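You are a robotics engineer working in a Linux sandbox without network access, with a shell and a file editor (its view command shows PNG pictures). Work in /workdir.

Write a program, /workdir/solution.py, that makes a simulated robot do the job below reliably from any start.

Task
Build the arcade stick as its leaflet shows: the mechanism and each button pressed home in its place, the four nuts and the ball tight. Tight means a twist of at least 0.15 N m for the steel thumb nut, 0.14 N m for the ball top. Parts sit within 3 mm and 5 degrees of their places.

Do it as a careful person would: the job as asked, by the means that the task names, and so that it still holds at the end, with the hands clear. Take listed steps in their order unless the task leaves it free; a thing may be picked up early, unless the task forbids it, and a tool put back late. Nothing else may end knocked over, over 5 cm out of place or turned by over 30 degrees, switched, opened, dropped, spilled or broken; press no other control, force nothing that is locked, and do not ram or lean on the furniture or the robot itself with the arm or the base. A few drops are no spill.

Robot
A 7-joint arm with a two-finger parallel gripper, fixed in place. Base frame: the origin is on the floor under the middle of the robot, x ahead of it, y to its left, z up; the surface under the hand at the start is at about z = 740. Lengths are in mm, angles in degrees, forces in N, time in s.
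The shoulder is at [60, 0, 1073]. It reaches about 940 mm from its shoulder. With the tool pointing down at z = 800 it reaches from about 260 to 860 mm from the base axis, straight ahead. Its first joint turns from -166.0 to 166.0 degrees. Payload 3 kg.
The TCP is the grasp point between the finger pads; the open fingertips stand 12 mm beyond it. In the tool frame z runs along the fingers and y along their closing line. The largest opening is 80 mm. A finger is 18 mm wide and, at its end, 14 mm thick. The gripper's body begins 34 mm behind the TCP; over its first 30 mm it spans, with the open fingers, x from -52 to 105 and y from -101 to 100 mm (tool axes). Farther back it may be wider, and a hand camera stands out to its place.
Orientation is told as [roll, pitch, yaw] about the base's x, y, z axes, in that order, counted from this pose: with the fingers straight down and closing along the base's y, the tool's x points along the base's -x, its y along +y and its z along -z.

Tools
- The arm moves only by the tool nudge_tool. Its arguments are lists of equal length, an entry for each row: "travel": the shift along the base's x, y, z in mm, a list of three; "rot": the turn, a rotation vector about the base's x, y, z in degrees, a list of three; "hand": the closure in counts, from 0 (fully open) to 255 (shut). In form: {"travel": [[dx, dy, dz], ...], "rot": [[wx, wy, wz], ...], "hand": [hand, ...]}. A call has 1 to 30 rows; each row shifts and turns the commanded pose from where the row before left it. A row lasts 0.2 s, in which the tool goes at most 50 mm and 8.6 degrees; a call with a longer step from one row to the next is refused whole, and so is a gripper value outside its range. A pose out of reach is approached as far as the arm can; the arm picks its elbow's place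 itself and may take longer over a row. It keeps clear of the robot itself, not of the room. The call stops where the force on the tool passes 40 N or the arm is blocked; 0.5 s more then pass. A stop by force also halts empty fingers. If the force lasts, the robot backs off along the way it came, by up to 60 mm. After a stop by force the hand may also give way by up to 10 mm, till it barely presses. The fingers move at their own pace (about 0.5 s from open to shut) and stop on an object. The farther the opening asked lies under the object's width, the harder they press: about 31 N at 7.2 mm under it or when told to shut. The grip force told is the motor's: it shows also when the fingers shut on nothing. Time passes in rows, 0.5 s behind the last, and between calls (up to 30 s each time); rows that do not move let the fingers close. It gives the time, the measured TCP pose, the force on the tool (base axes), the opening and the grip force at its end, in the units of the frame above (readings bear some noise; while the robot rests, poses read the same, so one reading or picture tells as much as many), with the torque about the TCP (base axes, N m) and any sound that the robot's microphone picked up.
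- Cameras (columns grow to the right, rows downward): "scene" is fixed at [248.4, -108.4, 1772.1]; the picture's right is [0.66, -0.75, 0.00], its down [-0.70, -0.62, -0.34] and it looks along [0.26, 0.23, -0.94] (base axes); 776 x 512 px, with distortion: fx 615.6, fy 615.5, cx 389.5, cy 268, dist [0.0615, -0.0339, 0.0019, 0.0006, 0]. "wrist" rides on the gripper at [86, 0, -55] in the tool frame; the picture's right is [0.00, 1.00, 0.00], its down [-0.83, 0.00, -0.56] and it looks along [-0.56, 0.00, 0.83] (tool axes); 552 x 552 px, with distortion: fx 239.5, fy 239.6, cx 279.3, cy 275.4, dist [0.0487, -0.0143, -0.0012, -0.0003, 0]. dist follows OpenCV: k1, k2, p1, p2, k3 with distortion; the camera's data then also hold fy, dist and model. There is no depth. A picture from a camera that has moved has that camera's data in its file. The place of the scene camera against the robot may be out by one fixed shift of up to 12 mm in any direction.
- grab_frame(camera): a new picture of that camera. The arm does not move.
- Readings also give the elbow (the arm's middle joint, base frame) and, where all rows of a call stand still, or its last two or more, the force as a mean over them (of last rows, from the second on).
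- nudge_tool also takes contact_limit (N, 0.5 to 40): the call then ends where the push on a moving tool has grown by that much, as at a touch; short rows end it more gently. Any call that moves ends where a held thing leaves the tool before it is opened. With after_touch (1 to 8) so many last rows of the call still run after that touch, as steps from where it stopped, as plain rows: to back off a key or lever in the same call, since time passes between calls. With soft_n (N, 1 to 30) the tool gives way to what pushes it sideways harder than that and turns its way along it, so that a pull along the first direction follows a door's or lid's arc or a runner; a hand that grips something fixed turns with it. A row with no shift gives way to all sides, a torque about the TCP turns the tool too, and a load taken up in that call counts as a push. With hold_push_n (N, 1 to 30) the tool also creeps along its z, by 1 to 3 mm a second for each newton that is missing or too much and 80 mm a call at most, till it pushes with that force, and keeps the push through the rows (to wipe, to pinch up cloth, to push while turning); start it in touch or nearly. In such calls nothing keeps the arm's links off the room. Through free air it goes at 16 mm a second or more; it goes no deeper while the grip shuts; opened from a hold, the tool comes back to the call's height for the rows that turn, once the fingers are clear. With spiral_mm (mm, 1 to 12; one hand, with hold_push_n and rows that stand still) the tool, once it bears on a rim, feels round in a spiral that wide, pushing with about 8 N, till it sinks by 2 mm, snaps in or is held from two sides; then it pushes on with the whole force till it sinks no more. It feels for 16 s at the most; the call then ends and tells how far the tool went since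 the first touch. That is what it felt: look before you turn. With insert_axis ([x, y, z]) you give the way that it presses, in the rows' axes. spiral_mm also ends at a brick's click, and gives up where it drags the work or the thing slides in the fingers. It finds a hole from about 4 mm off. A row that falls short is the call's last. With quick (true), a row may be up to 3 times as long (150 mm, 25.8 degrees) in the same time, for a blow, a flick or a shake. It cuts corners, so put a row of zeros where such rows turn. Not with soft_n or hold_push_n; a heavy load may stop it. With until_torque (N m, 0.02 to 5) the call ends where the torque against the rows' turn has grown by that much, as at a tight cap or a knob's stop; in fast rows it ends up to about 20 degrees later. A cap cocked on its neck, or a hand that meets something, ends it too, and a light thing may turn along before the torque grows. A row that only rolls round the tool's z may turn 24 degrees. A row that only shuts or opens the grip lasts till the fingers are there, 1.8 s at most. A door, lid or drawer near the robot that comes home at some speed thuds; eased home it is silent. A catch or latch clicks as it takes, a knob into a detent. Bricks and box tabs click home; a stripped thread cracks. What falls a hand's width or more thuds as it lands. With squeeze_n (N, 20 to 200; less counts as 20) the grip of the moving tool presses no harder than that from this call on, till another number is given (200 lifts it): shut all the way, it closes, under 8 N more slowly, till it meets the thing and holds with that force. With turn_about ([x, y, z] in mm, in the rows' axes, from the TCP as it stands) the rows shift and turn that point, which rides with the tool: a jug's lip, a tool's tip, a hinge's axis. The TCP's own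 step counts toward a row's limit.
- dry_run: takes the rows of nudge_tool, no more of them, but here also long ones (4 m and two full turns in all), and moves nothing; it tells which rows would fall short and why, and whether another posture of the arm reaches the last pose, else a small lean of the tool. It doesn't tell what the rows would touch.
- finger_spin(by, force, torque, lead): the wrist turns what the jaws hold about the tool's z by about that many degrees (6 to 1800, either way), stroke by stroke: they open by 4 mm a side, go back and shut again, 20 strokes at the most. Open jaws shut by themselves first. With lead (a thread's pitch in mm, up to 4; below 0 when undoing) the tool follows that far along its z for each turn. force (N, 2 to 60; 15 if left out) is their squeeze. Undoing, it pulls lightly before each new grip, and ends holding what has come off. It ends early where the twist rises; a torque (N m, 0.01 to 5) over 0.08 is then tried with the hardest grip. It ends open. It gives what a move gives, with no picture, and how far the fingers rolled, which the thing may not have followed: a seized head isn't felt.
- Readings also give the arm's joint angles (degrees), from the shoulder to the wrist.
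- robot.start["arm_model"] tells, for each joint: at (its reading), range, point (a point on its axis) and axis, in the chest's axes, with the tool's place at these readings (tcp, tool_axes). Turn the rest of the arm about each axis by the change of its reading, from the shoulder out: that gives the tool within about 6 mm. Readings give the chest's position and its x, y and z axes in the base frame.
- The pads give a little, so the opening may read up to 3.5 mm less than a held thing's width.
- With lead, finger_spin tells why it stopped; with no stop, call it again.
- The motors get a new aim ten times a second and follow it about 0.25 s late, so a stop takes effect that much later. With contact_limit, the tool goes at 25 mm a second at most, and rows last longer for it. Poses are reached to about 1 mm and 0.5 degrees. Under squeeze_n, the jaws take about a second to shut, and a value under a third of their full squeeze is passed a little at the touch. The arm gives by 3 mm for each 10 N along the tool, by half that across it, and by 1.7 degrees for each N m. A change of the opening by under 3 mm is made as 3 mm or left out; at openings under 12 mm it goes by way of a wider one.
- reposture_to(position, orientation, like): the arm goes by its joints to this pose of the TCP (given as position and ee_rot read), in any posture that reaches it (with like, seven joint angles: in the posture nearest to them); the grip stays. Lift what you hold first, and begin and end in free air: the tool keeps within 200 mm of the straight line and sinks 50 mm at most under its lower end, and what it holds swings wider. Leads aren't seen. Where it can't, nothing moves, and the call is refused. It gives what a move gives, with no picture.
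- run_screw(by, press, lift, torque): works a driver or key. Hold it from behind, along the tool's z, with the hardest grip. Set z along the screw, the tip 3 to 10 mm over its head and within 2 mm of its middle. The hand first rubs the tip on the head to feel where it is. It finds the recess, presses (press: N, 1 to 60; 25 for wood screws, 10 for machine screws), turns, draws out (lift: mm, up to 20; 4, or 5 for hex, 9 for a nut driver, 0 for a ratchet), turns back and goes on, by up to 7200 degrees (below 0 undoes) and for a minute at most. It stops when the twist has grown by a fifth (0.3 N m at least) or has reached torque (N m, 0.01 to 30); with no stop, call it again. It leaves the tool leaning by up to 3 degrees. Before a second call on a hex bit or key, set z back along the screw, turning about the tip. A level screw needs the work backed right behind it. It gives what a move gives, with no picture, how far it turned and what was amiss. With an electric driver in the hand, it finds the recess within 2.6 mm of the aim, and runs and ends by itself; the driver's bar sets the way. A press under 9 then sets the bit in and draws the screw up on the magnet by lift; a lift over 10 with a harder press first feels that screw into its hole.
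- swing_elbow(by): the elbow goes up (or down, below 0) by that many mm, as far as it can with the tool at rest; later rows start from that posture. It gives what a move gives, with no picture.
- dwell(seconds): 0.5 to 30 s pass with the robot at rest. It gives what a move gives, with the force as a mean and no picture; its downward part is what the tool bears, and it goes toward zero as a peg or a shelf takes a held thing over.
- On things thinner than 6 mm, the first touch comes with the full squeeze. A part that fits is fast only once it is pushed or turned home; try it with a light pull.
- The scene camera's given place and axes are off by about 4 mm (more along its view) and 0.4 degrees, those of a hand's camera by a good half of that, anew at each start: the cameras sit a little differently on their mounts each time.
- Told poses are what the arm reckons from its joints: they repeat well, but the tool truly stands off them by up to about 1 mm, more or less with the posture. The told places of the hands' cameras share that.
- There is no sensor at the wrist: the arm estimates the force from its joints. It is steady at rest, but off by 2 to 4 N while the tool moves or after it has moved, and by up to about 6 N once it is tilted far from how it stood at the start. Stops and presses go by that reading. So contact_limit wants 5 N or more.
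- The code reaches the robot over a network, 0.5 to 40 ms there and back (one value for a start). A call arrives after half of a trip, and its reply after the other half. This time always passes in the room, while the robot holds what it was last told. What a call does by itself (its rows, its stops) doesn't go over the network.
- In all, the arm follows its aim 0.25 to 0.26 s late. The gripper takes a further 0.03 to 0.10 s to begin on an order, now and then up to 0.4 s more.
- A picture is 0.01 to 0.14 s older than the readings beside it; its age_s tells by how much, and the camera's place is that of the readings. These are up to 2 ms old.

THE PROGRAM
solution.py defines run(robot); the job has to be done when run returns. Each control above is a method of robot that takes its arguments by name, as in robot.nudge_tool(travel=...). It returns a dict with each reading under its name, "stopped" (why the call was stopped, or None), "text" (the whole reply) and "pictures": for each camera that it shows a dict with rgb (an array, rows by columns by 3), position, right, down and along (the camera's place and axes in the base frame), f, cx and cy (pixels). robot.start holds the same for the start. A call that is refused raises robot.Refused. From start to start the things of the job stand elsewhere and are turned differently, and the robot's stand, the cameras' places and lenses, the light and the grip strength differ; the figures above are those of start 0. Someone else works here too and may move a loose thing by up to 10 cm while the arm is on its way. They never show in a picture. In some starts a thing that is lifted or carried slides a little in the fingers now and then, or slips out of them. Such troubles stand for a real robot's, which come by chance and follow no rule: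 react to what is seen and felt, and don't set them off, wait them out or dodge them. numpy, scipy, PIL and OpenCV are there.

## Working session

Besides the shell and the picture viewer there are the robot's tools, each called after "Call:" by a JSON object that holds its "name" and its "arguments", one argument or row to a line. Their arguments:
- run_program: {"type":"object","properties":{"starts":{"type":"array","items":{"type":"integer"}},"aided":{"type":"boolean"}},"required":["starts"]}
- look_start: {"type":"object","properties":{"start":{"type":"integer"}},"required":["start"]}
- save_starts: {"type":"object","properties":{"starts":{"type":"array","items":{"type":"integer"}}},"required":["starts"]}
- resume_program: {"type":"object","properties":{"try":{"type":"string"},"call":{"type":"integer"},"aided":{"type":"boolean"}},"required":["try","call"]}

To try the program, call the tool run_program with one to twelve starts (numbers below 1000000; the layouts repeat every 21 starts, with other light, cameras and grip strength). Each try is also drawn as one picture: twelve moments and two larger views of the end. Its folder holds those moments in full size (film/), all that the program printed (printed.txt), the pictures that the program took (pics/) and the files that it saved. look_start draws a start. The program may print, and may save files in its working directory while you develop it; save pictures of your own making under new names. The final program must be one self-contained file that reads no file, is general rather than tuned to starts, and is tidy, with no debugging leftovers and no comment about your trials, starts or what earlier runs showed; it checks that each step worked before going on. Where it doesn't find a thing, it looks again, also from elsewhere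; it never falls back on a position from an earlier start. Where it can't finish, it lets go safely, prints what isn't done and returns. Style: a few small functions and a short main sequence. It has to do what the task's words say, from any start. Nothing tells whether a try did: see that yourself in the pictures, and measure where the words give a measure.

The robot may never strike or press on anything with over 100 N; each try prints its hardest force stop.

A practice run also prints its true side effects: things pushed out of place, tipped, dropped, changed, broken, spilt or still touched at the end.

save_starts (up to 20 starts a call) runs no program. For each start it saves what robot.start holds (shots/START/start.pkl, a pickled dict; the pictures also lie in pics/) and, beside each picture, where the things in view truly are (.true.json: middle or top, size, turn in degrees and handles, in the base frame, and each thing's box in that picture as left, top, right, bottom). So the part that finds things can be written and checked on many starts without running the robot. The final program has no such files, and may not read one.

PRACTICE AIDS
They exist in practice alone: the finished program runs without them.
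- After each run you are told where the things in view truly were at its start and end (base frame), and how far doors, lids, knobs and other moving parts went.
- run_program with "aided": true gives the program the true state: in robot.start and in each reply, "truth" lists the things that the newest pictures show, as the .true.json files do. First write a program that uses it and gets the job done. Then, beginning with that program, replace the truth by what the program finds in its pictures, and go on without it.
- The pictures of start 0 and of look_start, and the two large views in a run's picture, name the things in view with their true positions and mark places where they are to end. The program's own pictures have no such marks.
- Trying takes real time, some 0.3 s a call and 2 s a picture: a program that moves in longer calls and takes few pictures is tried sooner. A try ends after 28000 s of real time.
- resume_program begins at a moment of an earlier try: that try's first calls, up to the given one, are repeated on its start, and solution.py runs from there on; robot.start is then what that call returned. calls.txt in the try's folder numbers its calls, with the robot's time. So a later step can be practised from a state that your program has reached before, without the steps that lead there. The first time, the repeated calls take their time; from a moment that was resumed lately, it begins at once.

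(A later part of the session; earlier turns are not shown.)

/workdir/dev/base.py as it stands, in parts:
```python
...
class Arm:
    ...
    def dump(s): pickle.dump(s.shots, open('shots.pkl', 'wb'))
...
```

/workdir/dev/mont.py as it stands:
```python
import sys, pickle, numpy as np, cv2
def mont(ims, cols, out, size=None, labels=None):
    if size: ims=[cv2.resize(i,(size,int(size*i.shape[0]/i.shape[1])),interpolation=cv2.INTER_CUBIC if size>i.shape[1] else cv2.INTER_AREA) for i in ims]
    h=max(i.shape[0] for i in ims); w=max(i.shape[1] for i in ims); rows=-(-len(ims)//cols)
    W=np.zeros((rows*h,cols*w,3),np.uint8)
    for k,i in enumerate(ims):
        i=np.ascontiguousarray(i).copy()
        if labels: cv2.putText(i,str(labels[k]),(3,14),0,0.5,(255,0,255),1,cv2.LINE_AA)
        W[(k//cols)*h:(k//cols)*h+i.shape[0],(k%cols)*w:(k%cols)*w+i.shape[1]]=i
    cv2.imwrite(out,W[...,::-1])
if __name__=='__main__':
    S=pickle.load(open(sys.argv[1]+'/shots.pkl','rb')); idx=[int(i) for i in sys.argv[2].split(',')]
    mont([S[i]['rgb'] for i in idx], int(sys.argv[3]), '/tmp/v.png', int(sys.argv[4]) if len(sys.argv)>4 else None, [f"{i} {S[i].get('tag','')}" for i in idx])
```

View /tmp/v1.png

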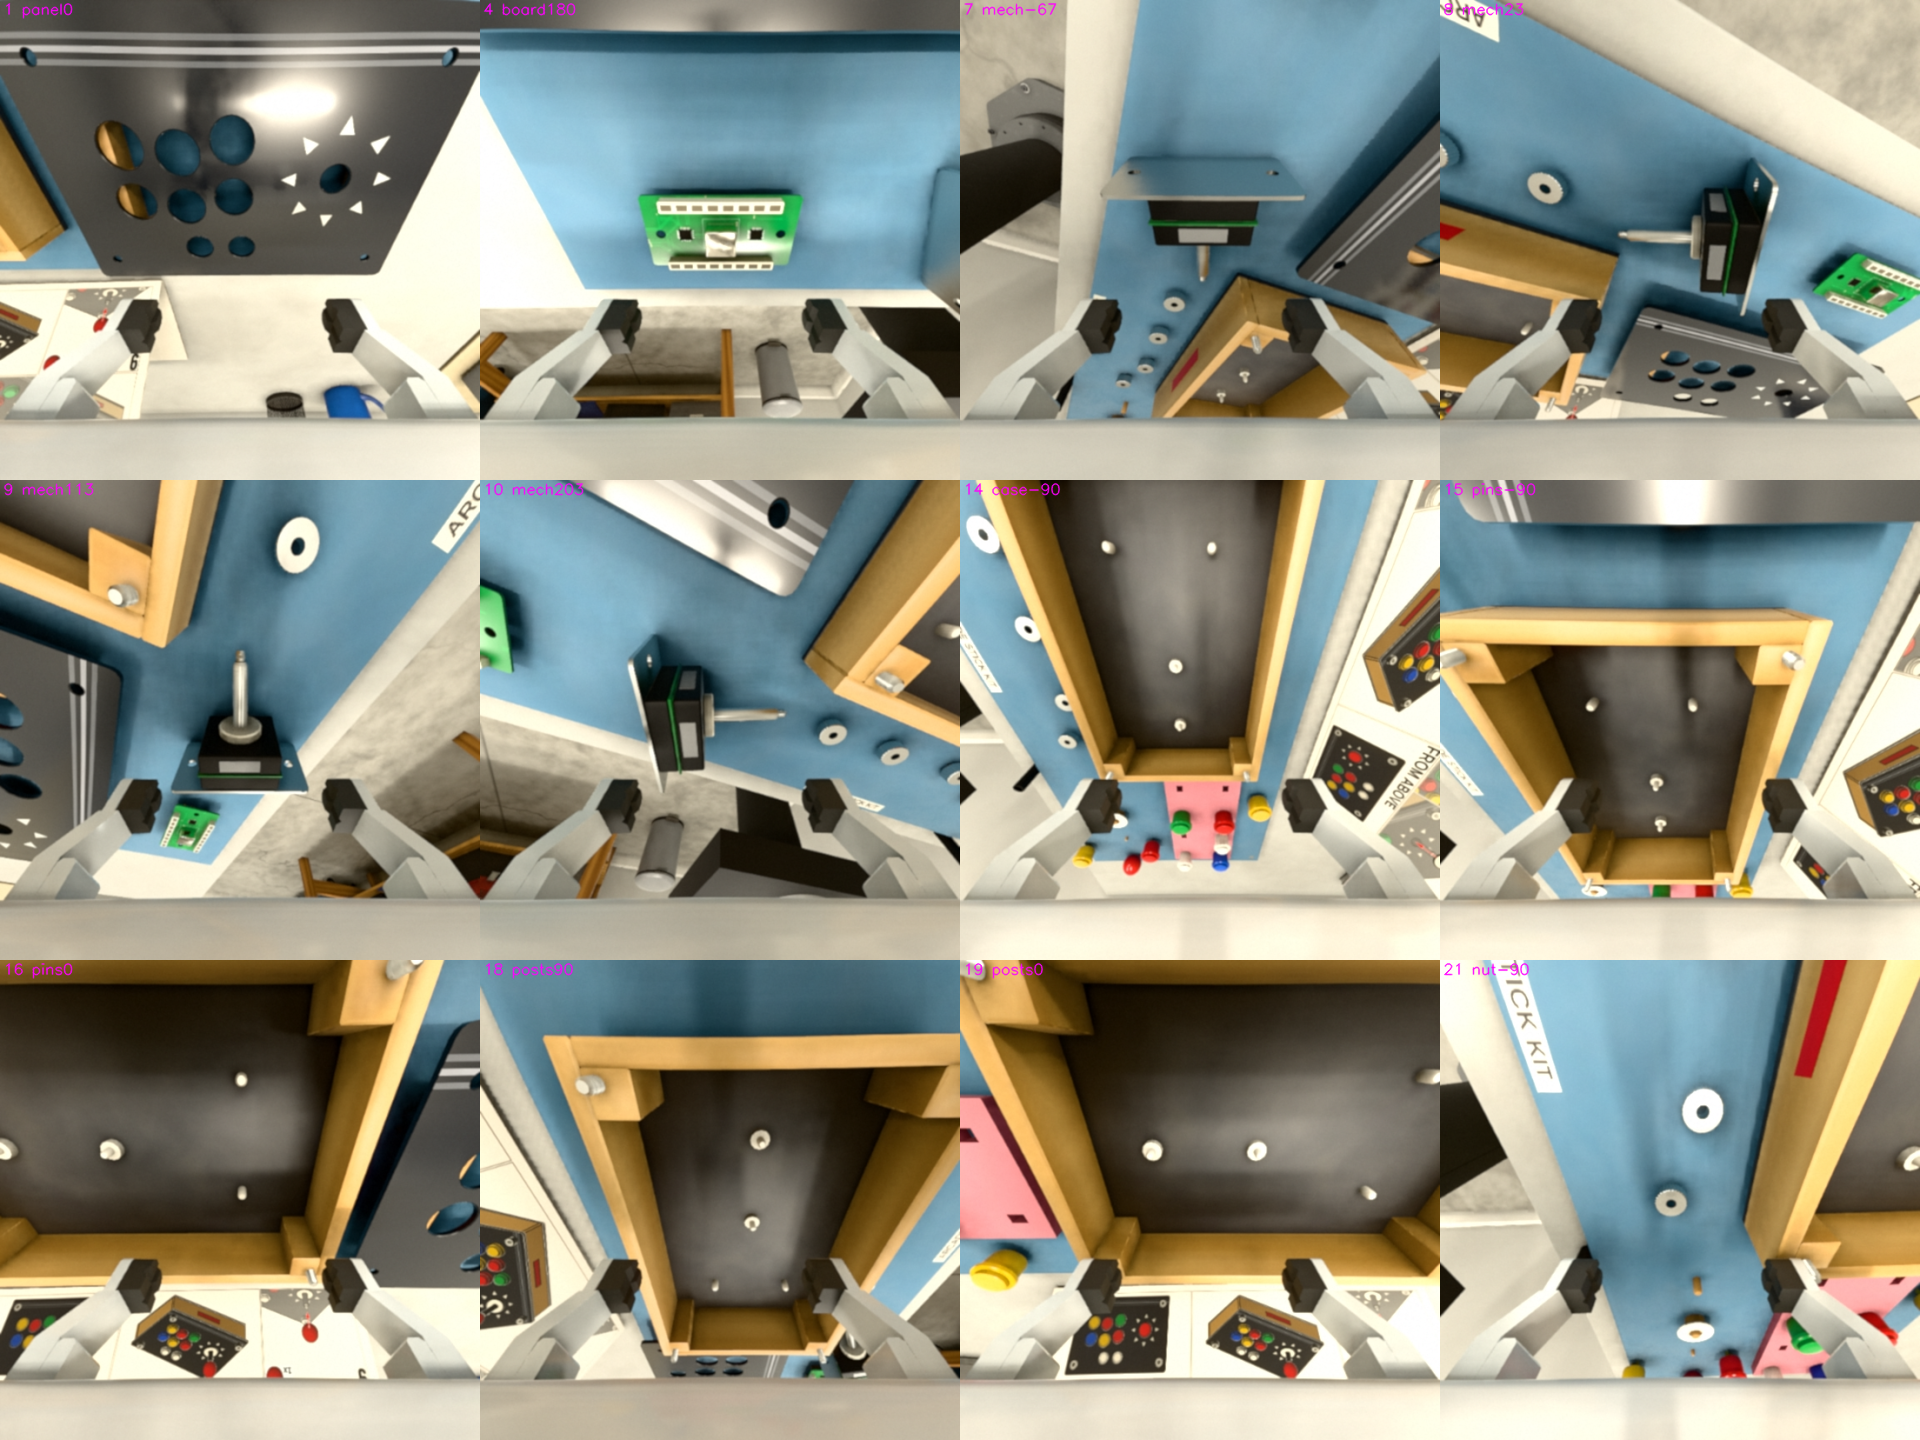

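View /tmp/v.png

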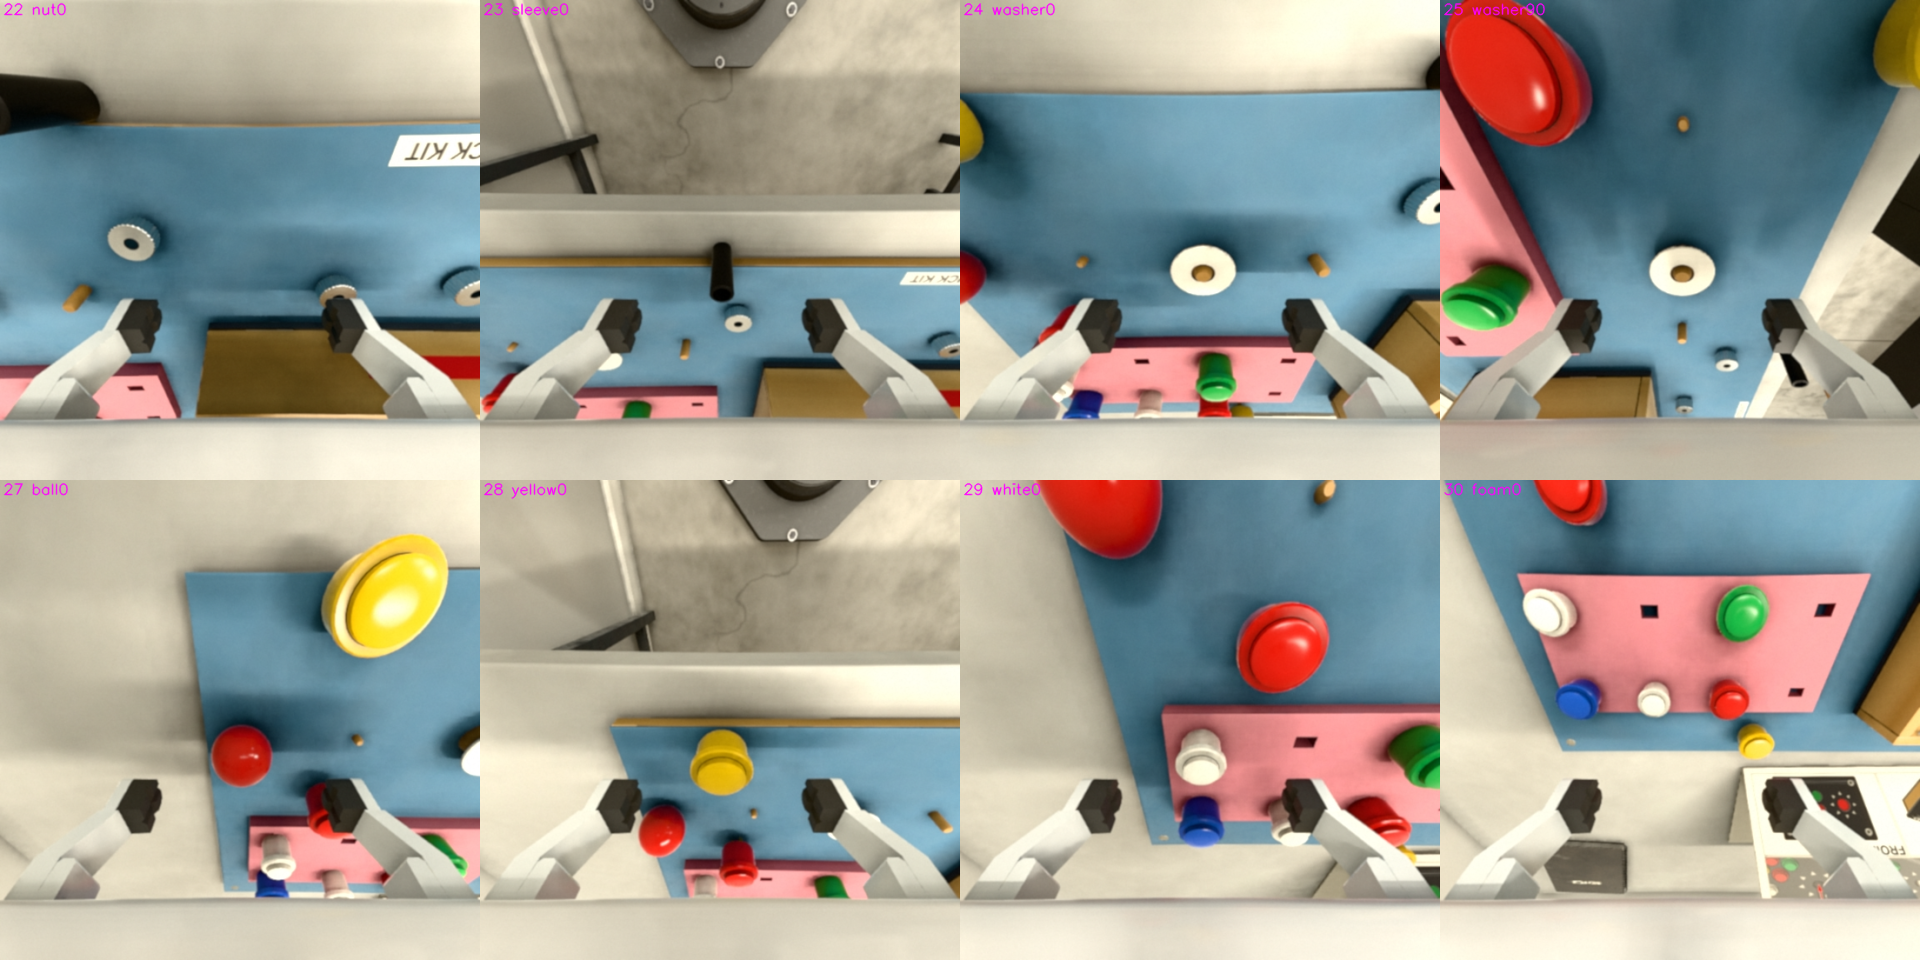

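```bash
cd /workdir; cat > dev/geo.py <<'E'
import numpy as np, cv2, pickle, sys
from scipy.spatial.transform import Rotation as Rot
from scipy.optimize import least_squares
from scipy.ndimage import map_coordinates
sys.path.insert(0,'/workdir/dev')
from mont import mont
def rot(v): return Rot.from_rotvec(np.radians(np.asarray(v, float))).as_matrix()
def load(run): return pickle.load(open(f'/workdir/runs/{run}/shots.pkl','rb'))
class View:
    def __init__(s, pic, cal=np.zeros(6)):
        s.pic=pic; s.rgb=pic['rgb']; s.A0=np.array([pic['right'],pic['down'],pic['along']]); s.C0=np.array(pic['position'])
        u,_,vt=np.linalg.svd(s.A0); s.A0=u@vt
        s.K=np.array([pic['f'],pic['fy'],pic['cx'],pic['cy']]); s.dist=np.array(pic['dist']); s.set(cal)
        s.img=cv2.GaussianBlur(s.rgb.astype(np.float32),(0,0),0.6)
    def set(s, cal):
        s.A=rot(cal[3:6])@s.A0; s.C=s.C0+s.A0.T@cal[:3]
    def project(s,P):
        q=(np.asarray(P,float)-s.C)@s.A.T; x=q[...,0]/q[...,2]; y=q[...,1]/q[...,2]
        k1,k2,p1,p2,k3=s.dist; r2=np.minimum(x*x+y*y,3); g=1+r2*(k1+r2*(k2+r2*k3))
        xd=x*g+2*p1*x*y+p2*(r2+2*x*x); yd=y*g+p1*(r2+2*y*y)+2*p2*x*y
        uv=np.stack([s.K[0]*xd+s.K[2],s.K[1]*yd+s.K[3]],-1)
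        return np.where(q[...,2:]>1,uv,-1e4)
    def ray(s,uv):
        M=np.array([[s.K[0],0,s.K[2]],[0,s.K[1],s.K[3]],[0,0,1]])
        xy=cv2.undistortPoints(np.asarray(uv,float).reshape(-1,1,2),M,s.dist).reshape(-1,2)
        d=np.c_[xy,np.ones(len(xy))]@s.A; return d/np.linalg.norm(d,axis=1,keepdims=True)
    def plane(s,o,ex,ey,xr,yr,res,grid=10):
        xs=np.arange(xr[0],xr[1],res); ys=np.arange(yr[1],yr[0],-res); X,Y=np.meshgrid(xs,ys)
        uv=s.project(np.array(o)+X[...,None]*np.array(ex)+Y[...,None]*np.array(ey)).astype(np.float32)
        im=cv2.remap(s.rgb,uv[...,0],uv[...,1],cv2.INTER_CUBIC)
        if grid:
            ov=im.copy()
            for x in np.arange(np.ceil(xr[0]/grid)*grid,xr[1],grid):
                c=int(round((x-xr[0])/res)); cv2.line(ov,(c,0),(c,len(ys)),(255,0,255),1)
                if grid/res>25 or x%(2*grid)==0: cv2.putText(im,f'{x:.0f}',(c+2,len(ys)-4),0,0.35,(255,0,0),1,cv2.LINE_AA)
            for y in np.arange(np.ceil(yr[0]/grid)*grid,yr[1],grid):
                c=int(round((yr[1]-y)/res)); cv2.line(ov,(0,c),(len(xs),c),(255,0,255),1); cv2.putText(im,f'{y:.0f}',(2,c-2),0,0.35,(255,0,0),1,cv2.LINE_AA)
            im=cv2.addWeighted(im,0.75,ov,0.25,0)
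        return im
def circle(c,r,n=None,axis=(0,0,1),a0=0,a1=360):
    n=n or max(12,int(r*3*(a1-a0)/360)); a=np.radians(np.linspace(a0,a1,n,endpoint=False)); z=np.array(axis,float); z/=np.linalg.norm(z)
    x=np.array([1.,0,0]) if abs(z[0])<.9 else np.array([0,1.,0]); x=x-z*(x@z); x/=np.linalg.norm(x); y=np.cross(z,x)
    P=np.array(c)+r*(np.cos(a)[:,None]*x+np.sin(a)[:,None]*y); T=-np.sin(a)[:,None]*x+np.cos(a)[:,None]*y
    return np.c_[P,T]
def line(a,b,n):
    a=np.array(a,float); b=np.array(b,float); t=(np.arange(n)+.5)/n; d=b-a
    return np.c_[a+t[:,None]*d,np.tile(d/np.linalg.norm(d),(n,1))]
def place(E,p,R): return np.c_[E[:,:3]@R.T+p,E[:,3:]@R.T]
def free(uv):
    u,v=uv[:,0],uv[:,1]; d=np.abs(u-279)
    return (u>6)&(u<545)&(v>6)&(v<465)&~((v>330)&(d>72))
def search(v,E,reach,mask=free):
    uv=v.project(E[:,:3]); t=v.project(E[:,:3]+0.1*E[:,3:])-uv; t/=np.linalg.norm(t,axis=1,keepdims=True)+1e-12; n=np.c_[t[:,1],-t[:,0]]
    s=np.arange(-reach-1,reach+1.01,0.25); g=(uv[:,None]+s[None,:,None]*n[:,None]).astype(np.float32)
    prof=np.stack([map_coordinates(v.img[...,c],[g[...,1],g[...,0]],order=1,mode='nearest') for c in range(3)],-1)
    d=np.linalg.norm(prof[:,4:]-prof[:,:-4],axis=-1); sc=s[2:-2]
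    k=np.clip(np.argmax(d*np.exp(-0.5*(sc/(reach))**2),1),2,len(sc)-3); i=np.arange(len(E))
    for _ in range(3): k=np.clip(k+np.where(d[i,k+1]>d[i,k],1,np.where(d[i,k-1]>d[i,k],-1,0)),2,len(sc)-3)
    a,b,c=d[i,k-2],d[i,k],d[i,k+2]; off=sc[k]+0.5*np.clip((a-c)/(2*(a-2*b+c)-1e-9),-1,1)
    ok=mask(uv)&(b>6)&(k>2)&(k<len(sc)-3)
    return uv+off[:,None]*n,n,ok*np.minimum(b/25,1)
def fit(views,model,x0,free_names,reaches=(6,4,2.5,2,2),prior={},mask=free,verbose=True):
    x=dict(x0); cal=lambda x:np.array([x.get(f'c{i}',0) for i in range(6)])
    for reach in reaches:
        obs=[]
        for v in views: v.set(cal(x)); obs.append(search(v,model(x,v),reach,mask))
        def res(q):
            y={**x,**dict(zip(free_names,q))}; r=[]
            for v,(m,n,w) in zip(views,obs):
                v.set(cal(y)); r.append(((v.project(model(y,v)[:,:3])-m)*n).sum(1)*w)
            r.append([(y[k]-x0[k])/prior.get(k,50) for k in free_names]); return np.concatenate(r)
        q0=np.array([x[k] for k in free_names],float)
        sol=least_squares(lambda d:res(q0+d),np.zeros(len(q0)),loss='cauchy',f_scale=reach/6,max_nfev=15); x.update(zip(free_names,q0+sol.x))
    r=res(q0+sol.x); r=r[r!=0]
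    if verbose: print('n',len(r),'med',np.median(abs(r)).round(3),{k:round(float(x[k]),2) for k in free_names})
    return x
def draw(v,E,z=3,pad=15,box=None):
    uv=v.project(E[:,:3]); g=uv[(uv>0).all(1)&(uv<552).all(1)]
    x0,y0,x1,y1=box or (*np.maximum(g.min(0)-pad,0).astype(int),*np.minimum(g.max(0)+pad,552).astype(int))
    im=cv2.resize(v.rgb[y0:y1,x0:x1],None,fx=z,fy=z,interpolation=cv2.INTER_CUBIC)
    for p in g: cv2.circle(im,tuple(np.round(((p-[x0,y0]+.5)*z-.5)*16).astype(int)),16,(255,0,255),-1,cv2.LINE_AA,4)
    return im
E
cat > /tmp/a.py <<'E'
import sys; sys.path.insert(0,'/workdir/dev')
from geo import *
S=load('003_start0'); 
ex,ey=(0,-1,0),(1,0,0)
a=View(S[0]).plane((617,468,779),ex,ey,(-145,145),(-100,100),0.33)
b=View(S[3]).plane((617,168,805),ex,ey,(-145,145),(-100,100),0.33)
mont([a,b],2,'/tmp/v.png')
E
python3 /tmp/a.py
```

```text
(no output)
```

View /tmp/v.png

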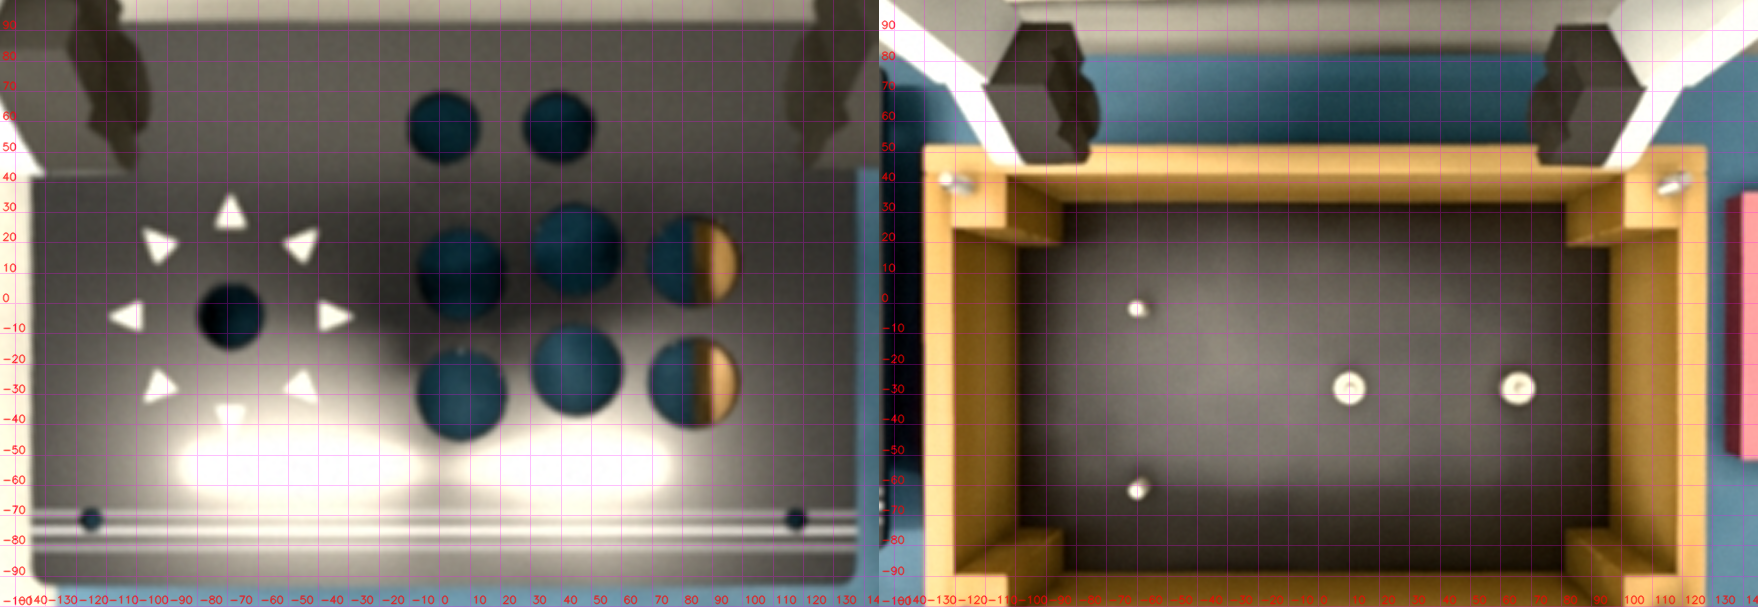

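```bash
cd /workdir; cat > /tmp/a.py <<'E'
import sys; sys.path.insert(0,'/workdir/dev')
from geo import *
S3=load('003_start0'); S=load('004_start0')
V=[View(p) for p in [S3[0]]+S[:4]]
H=[(-70,-4,11),(6.5,-30,15),(6.5,10,15),(45,-22,15),(45,18,15),(84,-26,15),(84,14,15),(1,58,12),(39,58,12),(-117,-72,4),(117,-72,4),(-117,72,4),(117,72,4)]
x0=dict(px=617,py=468,pz=779,yaw=-90,L=136,W=93,**{f'c{i}':0 for i in range(6)},a0=29,a1=40,aw=5)
for i,h in enumerate(H): x0.update({f'x{i}':h[0],f'y{i}':h[1],f'r{i}':h[2]})
def model(x,v):
    R=rot([0,0,x['yaw']]); p=np.array([x['px'],x['py'],x['pz']]); E=[]
    cam=R.T@(v.C0-p)
    for i in range(len(H)):
        e=circle((x[f'x{i}'],x[f'y{i}'],0),x[f'r{i}'],n=30 if i<9 else 16); 
        d=cam[:2]-H[i][:2]; th=np.linspace(0,2*np.pi,len(e),endpoint=False); near=np.cos(th)*d[0]+np.sin(th)*d[1]>0
        E.append(e[near])
    L,W=x['L'],x['W']
    if cam[1]>-93: E.append(line((-L+8,-W,0),(L-8,-W,0),30))
    if cam[1]<93: E.append(line((-L+8,W,0),(L-8,W,0),30))
    if cam[0]>-136:E.append(line((-L,-W+8,0),(-L,W-8,0),20))
    if cam[0]<136: E.append(line((L,-W+8,0),(L,W-8,0),20))
    for k in range(8):
        Q=rot([0,0,45*k]); o=np.array([x['x0'],x['y0'],0]); a=o+Q@[x['a0'],x['aw'],0]; b=o+Q@[x['a0'],-x['aw'],0]; c=o+Q@[x['a1'],0,0]
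        for s,t in((a,b),(b,c),(c,a)): E.append(line(s,t,5)[1:4])
    return place(np.vstack(E),p,R)
C=[f'c{i}' for i in range(6)]
x=fit(V,model,x0,['px','py','pz','yaw']+C,reaches=(8,5,3),prior={'pz':1})
x=fit(V,model,x,[k for k in x0],reaches=(3,2,2),prior={'pz':1,**{f'{a}{i}':3 for a in 'xyr' for i in range(13)}})
pickle.dump(x,open('/tmp/panel.pkl','wb'))
for v in V:
    y=fit([v],model,x,['px','py','pz','yaw'],reaches=(2,2))
E
time python3 /tmp/a.py
```

```text
n 1436 med 0.412 {'px': 617.22, 'py': 468.18, 'pz': 780.41, 'yaw': -90.0, 'c0': 0.5, 'c1': 1.86, 'c2': -0.56, 'c3': -0.24, 'c4': -0.12, 'c5': -0.05}
n 1486 med 0.164 {'px': 617.22, 'py': 467.7, 'pz': 780.19, 'yaw': -90.03, 'L': 135.99, 'W': 93.01, 'c0': 0.63, 'c1': 1.09, 'c2': -0.37, 'c3': -0.11, 'c4': -0.09, 'c5': -0.04, 'a0': 29.22, 'a1': 41.08, 'aw': 5.43, 'x0': -70.17, 'y0': -3.97, 'r0': 11.14, 'x1': 5.98, 'y1': -30.22, 'r1': 15.32, 'x2': 6.07, 'y2': 10.14, 'r2': 15.33, 'x3': 44.14, 'y3': -22.21, 'r3': 15.35, 'x4': 44.01, 'y4': 18.15, 'r4': 15.43, 'x5': 82.2, 'y5': -26.04, 'r5': 15.42, 'x6': 82.18, 'y6': 14.16, 'r6': 15.44, 'x7': 0.02, 'y7': 58.35, 'r7': 12.46, 'x8': 38.13, 'y8': 58.23, 'r8': 12.45, 'x9': -116.32, 'y9': -71.25, 'r9': 3.75, 'x10': 115.66, 'y10': -70.8, 'r10': 3.68, 'x11': -116.31, 'y11': 71.25, 'r11': 4.05, 'x12': 118.86, 'y12': 73.19, 'r12': 4.29}
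n 301 med 0.156 {'px': 617.23, 'py': 467.72, 'pz': 780.17, 'yaw': -90.01}
n 278 med 0.154 {'px': 617.36, 'py': 467.7, 'pz': 780.27, 'yaw': -90.03}
n 300 med 0.174 {'px': 617.12, 'py': 467.68, 'pz': 780.09, 'yaw': -90.04}
n 274 med 0.134 {'px': 617.24, 'py': 467.67, 'pz': 780.09, 'yaw': -90.06}
n 291 med 0.12 {'px': 617.17, 'py': 467.77, 'pz': 780.22, 'yaw': -90.0}
real	0m15.058s
user	0m20.717s
sys	0m0.052s
```

```bash
cd /workdir; cat > /tmp/a.py <<'E'
import sys; sys.path.insert(0,'/workdir/dev')
from geo import *
S3=load('003_start0'); S=load('004_start0')
V=[View(p) for p in [S3[3]]+S[11:21]]
xp=pickle.load(open('/tmp/panel.pkl','rb'))
x0=dict(px=590,py=170,pz=805,yaw=-90,L=130,W=82,l=120,w=72,bx=103,by=54,**{f'c{i}':xp[f'c{i}'] for i in range(6)})
def model(x,v):
    R=rot([0,0,x['yaw']]); p=np.array([x['px'],x['py'],x['pz']]); E=[]
    cam=R.T@(v.C0-p); L,W,l,w=x['L'],x['W'],x['l'],x['w']
    for s in(-1,1):
        if s*cam[1]<80: E.append(line((-L,s*W,0),(L,s*W,0),40))
        if s*cam[0]<128: E.append(line((s*L,-W,0),(s*L,W,0),30))
        E.append(line((-95,s*w,0),(95,s*w,0),30)); E.append(line((s*l,-45,0),(s*l,45,0),15))
        for t in(-1,1):
            E.append(line((s*x['bx'],t*x['by'],0),(s*x['bx'],t*w,0),4)); E.append(line((s*x['bx'],t*x['by'],0),(s*l,t*x['by'],0),4))
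    return place(np.vstack(E),p,R)
C=[f'c{i}' for i in range(6)]
x=fit(V,model,x0,['px','py','pz','yaw','L','W','l','w'],reaches=(12,8,5,3))
x=fit(V,model,x,[k for k in x0],reaches=(4,3,2,2),prior={'c2':1})
pickle.dump(x,open('/tmp/case.pkl','wb'))
for v in V:
    y=fit([v],model,x,['px','py','pz','yaw'],reaches=(2,2))
mont([draw(V[i],model(x,V[i]),z=1.5,box=(0,0,552,480)) for i in (2,8)],2,'/tmp/v.png')
E
time python3 /tmp/a.py
```

```text
n 1475 med 0.233 {'px': 589.87, 'py': 169.84, 'pz': 803.41, 'yaw': -90.06, 'L': 130.49, 'W': 80.61, 'l': 120.92, 'w': 71.19}
n 1465 med 0.204 {'px': 589.89, 'py': 169.86, 'pz': 803.41, 'yaw': -90.09, 'L': 130.3, 'W': 80.48, 'l': 120.71, 'w': 71.04, 'bx': 102.91, 'by': 53.04, 'c0': 0.77, 'c1': 1.31, 'c2': -0.07, 'c3': -0.19, 'c4': -0.03, 'c5': -0.06}
n 200 med 0.103 {'px': 589.89, 'py': 170.05, 'pz': 803.41, 'yaw': -90.1}
n 230 med 0.134 {'px': 589.86, 'py': 169.86, 'pz': 803.33, 'yaw': -90.09}
n 152 med 0.142 {'px': 590.12, 'py': 169.77, 'pz': 803.62, 'yaw': -90.15}
n 171 med 0.132 {'px': 589.84, 'py': 169.83, 'pz': 803.37, 'yaw': -90.12}
n 153 med 0.102 {'px': 589.83, 'py': 170.09, 'pz': 803.53, 'yaw': -90.15}
n 124 med 0.216 {'px': 589.78, 'py': 169.79, 'pz': 803.41, 'yaw': -90.18}
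n 75 med 0.14 {'px': 590.65, 'py': 170.18, 'pz': 802.94, 'yaw': -90.07}
n 86 med 0.208 {'px': 589.66, 'py': 170.07, 'pz': 803.51, 'yaw': -90.14}
n 150 med 0.221 {'px': 589.95, 'py': 169.83, 'pz': 803.57, 'yaw': -90.08}
n 67 med 0.116 {'px': 592.91, 'py': 167.85, 'pz': 800.99, 'yaw': -90.21}
n 86 med 0.141 {'px': 590.04, 'py': 170.09, 'pz': 803.3, 'yaw': -90.11}
real	0m2.880s
user	0m5.154s
sys	0m0.108s
```

View /tmp/v.png

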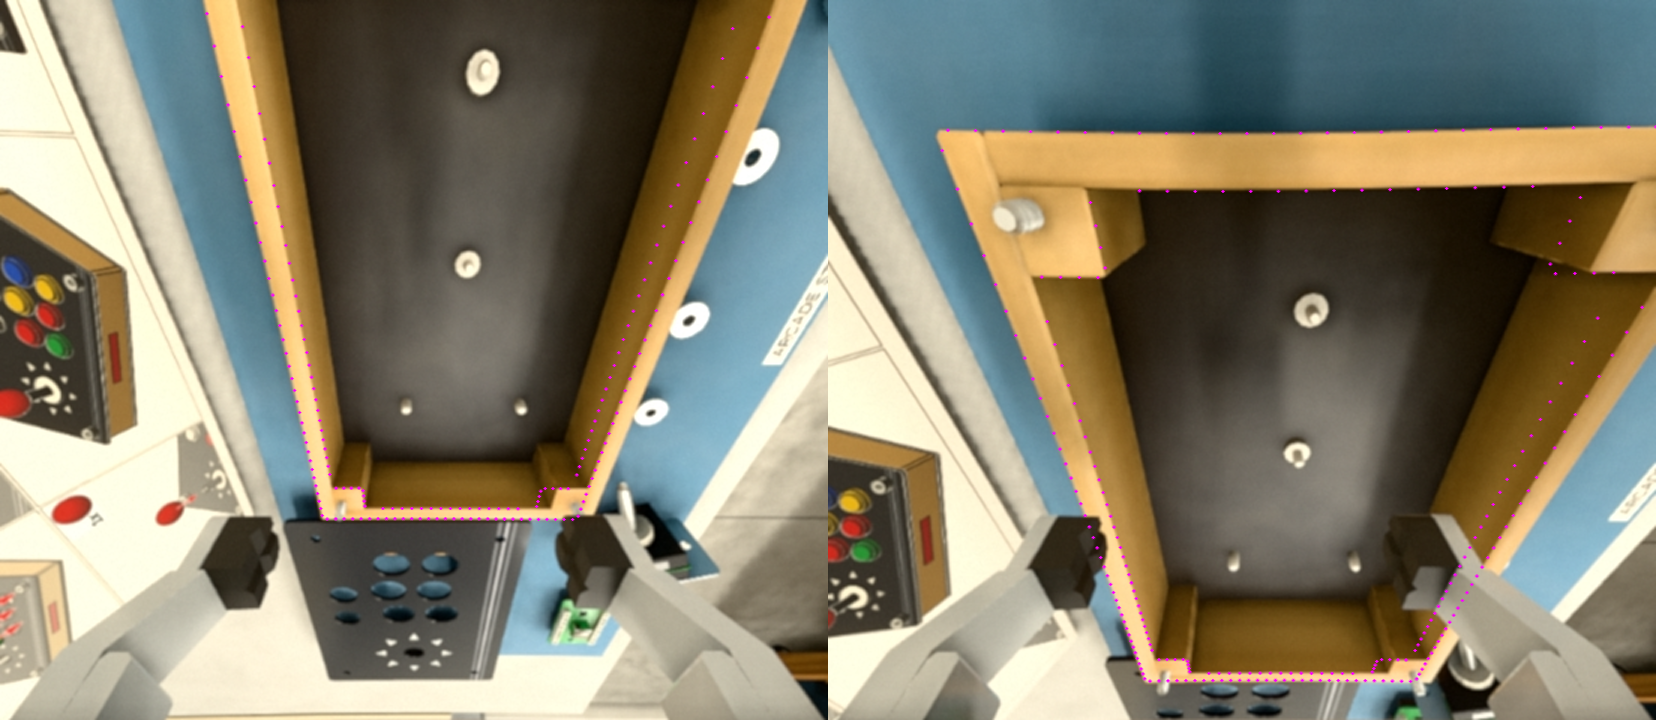

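```bash
cd /workdir; sed -i 's/px=590,py=170,pz=805,yaw=-90,L=130,W=82,l=120,w=72,bx=103,by=54/px=585,py=170,pz=803,yaw=-90,L=130,W=85,l=121,w=76,bx=103,by=58/; s/reaches=(12,8,5,3)/reaches=(5,3)/' /tmp/a.py; python3 /tmp/a.py
cat > /tmp/b.py <<'E'
import sys; sys.path.insert(0,'/workdir/dev')
from geo import *
S=load('004_start0'); x=pickle.load(open('/tmp/case.pkl','rb')); cal=np.array([x[f'c{i}'] for i in range(6)])
def K(a,b,z): return np.array([x['px'],x['py'],0])+rot([0,0,x['yaw']])@[a,b,z]
def side(i,a,b,zr,half=12):
    v=View(S[i],cal); o=K(a,b,0); d=o-v.C; d[2]=0; d/=np.linalg.norm(d); ex=np.array([d[1],-d[0],0])
    return v.plane(o,ex,(0,0,1),(-half,half),zr,0.1,grid=5)
ims=[side(9,-116,-71,(795,830)),side(10,-116,-71,(795,830)),side(18,116,-71,(795,830)),side(17,-116,71,(795,830)),side(15,-116,71,(795,830)),side(20,116,71,(795,830)),side(20,116,-71,(795,830)),
 side(18,-70,-40,(745,780)),side(18,-70,32,(745,780)),side(15,-70,32,(745,780)),side(15,12,-4,(745,780)),side(15,80,-4,(745,780)),side(18,12,-4,(745,780)),side(20,80,-4,(745,780))]
mont(ims,7,'/tmp/v.png')
E
python3 /tmp/b.py
```

```text
n 1545 med 0.219 {'px': 585.18, 'py': 169.84, 'pz': 803.42, 'yaw': -90.06, 'L': 130.48, 'W': 85.32, 'l': 120.91, 'w': 75.87}
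n 1553 med 0.204 {'px': 585.18, 'py': 169.87, 'pz': 803.35, 'yaw': -90.1, 'L': 130.25, 'W': 85.2, 'l': 120.7, 'w': 75.73, 'bx': 102.87, 'by': 57.81, 'c0': 0.78, 'c1': 1.31, 'c2': 0.03, 'c3': -0.2, 'c4': -0.03, 'c5': -0.06}
n 221 med 0.109 {'px': 585.17, 'py': 170.05, 'pz': 803.33, 'yaw': -90.07}
n 202 med 0.155 {'px': 585.11, 'py': 169.87, 'pz': 803.27, 'yaw': -90.09}
n 178 med 0.157 {'px': 585.43, 'py': 169.88, 'pz': 803.48, 'yaw': -90.15}
n 175 med 0.116 {'px': 585.2, 'py': 169.84, 'pz': 803.29, 'yaw': -90.11}
n 176 med 0.104 {'px': 585.12, 'py': 170.05, 'pz': 803.44, 'yaw': -90.16}
n 135 med 0.22 {'px': 585.07, 'py': 169.74, 'pz': 803.33, 'yaw': -90.16}
n 78 med 0.177 {'px': 585.1, 'py': 169.89, 'pz': 803.41, 'yaw': -90.1}
n 93 med 0.19 {'px': 584.94, 'py': 170.28, 'pz': 803.43, 'yaw': -90.13}
n 159 med 0.218 {'px': 585.21, 'py': 169.84, 'pz': 803.48, 'yaw': -90.09}
n 70 med 0.197 {'px': 584.96, 'py': 169.72, 'pz': 803.2, 'yaw': -90.04}
n 94 med 0.163 {'px': 585.32, 'py': 170.15, 'pz': 803.25, 'yaw': -90.12}
```

View /tmp/v.png

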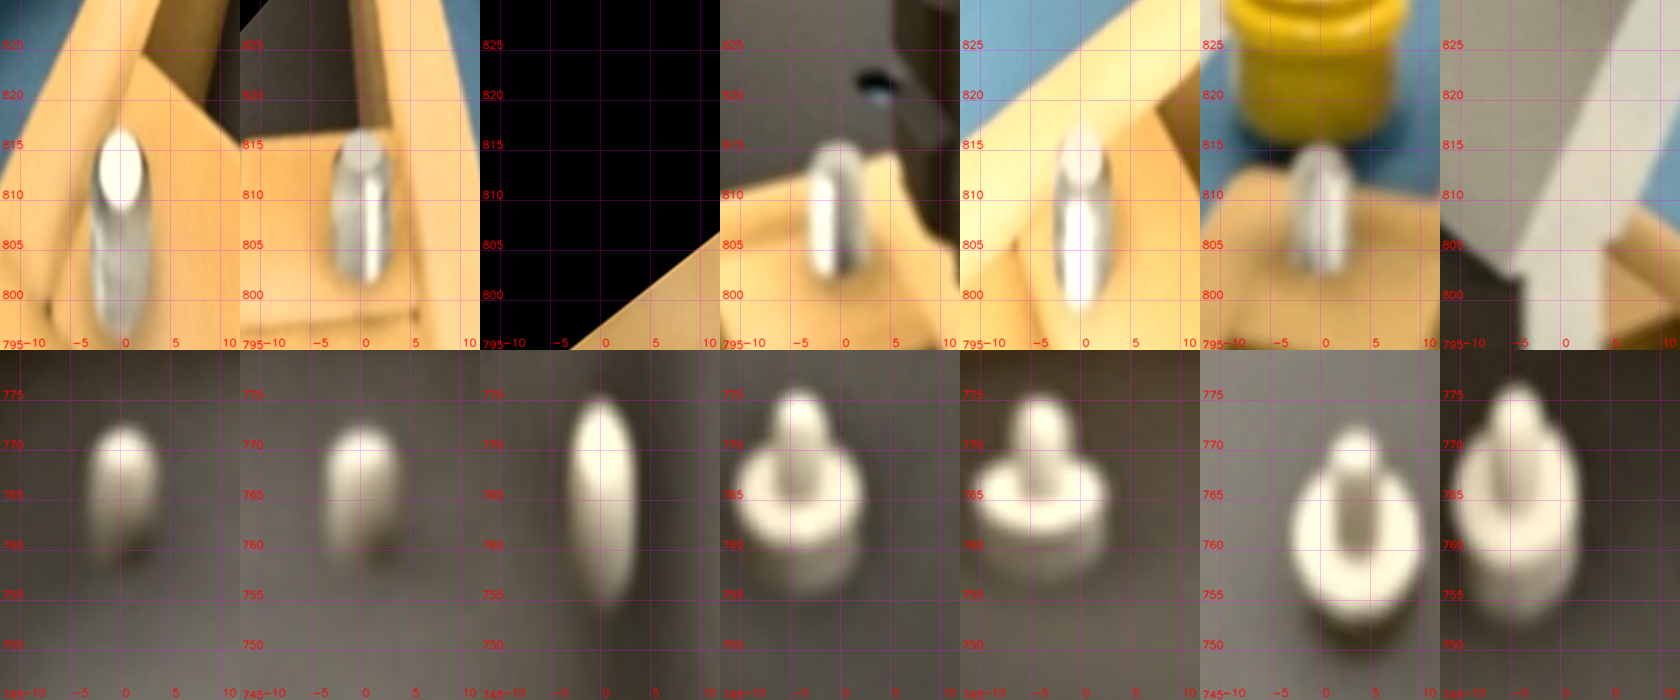

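```bash
cd /workdir; cat > /tmp/b.py <<'E'
import sys; sys.path.insert(0,'/workdir/dev')
from geo import *
S3=load('003_start0');S=load('004_start0'); x=pickle.load(open('/tmp/case.pkl','rb')); cal=np.array([x[f'c{i}'] for i in range(6)])
Rk=rot([0,0,-90]); pk=np.array([x['px'],x['py'],0])
V=[View(p,cal) for p in [S3[3]]+S[11:21]]
x0=dict(x,a=11,b=79,ya=0,yb=0,z=764.5,r=6)
def m(x,v): return place(np.vstack([circle((x['a'],x['ya'],x['z']),x['r'],24),circle((x['b'],x['yb'],x['z']),x['r'],24)]),pk,Rk)
fit(V,m,x0,['a','b','ya','yb','z','r'],reaches=(3,2,2))
ex,ey=(0,-1,0),(1,0,0)
ims=[View(S3[1],cal).plane((445,505,765),ex,ey,(-50,50),(-30,30),0.16,5)]
v=View(S[6],cal); ims.append(v.plane((445,505,0),ex,(0,0,1),(-50,50),(740,800),0.16,5))
v=View(S[5],cal); ims.append(v.plane((445,505,0),ey,(0,0,1),(-50,50),(740,800),0.16,5))
# mechanism: s = shaft direction
yaw=-67; s=np.array([np.cos(np.radians(yaw)),np.sin(np.radians(yaw)),0])
s=np.array([0.39,-0.92,0]); l=np.array([0.92,0.39,0]); t=np.radians(4); s3=s*np.cos(t)-np.array([0,0,1])*np.sin(t); n3=np.cross(s3,l)*np.sign(np.cross(s3,l)[2])
c=np.array([452,335,775.])
ims.append(View(S[9],cal).plane(c,l,s3,(-50,50),(-5,55),0.16,5))
ims.append(View(S[8],cal).plane(c,s3,n3,(-50,50),(-30,30),0.16,5))
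ims.append(View(S[9],cal).plane(c-40*s3,l,n3,(-50,50),(-30,30),0.16,5))
ims.append(View(S[7],cal).plane(c-42*s3,l,n3,(-50,50),(-30,30),0.16,5))
ims.append(View(S[7],cal).plane(c+22*n3,l,s3,(-50,50),(-50,10),0.16,5))
ims.append(View(S3[2],cal).plane(c+22*n3,l,s3,(-50,50),(-50,10),0.16,5))
mont(ims,3,'/tmp/v.png')
E
python3 /tmp/b.py
```

```text
n 486 med 0.16 {'a': 14.08, 'b': 82.06, 'ya': -0.02, 'yb': -0.11, 'z': 764.99, 'r': 6.2}
```

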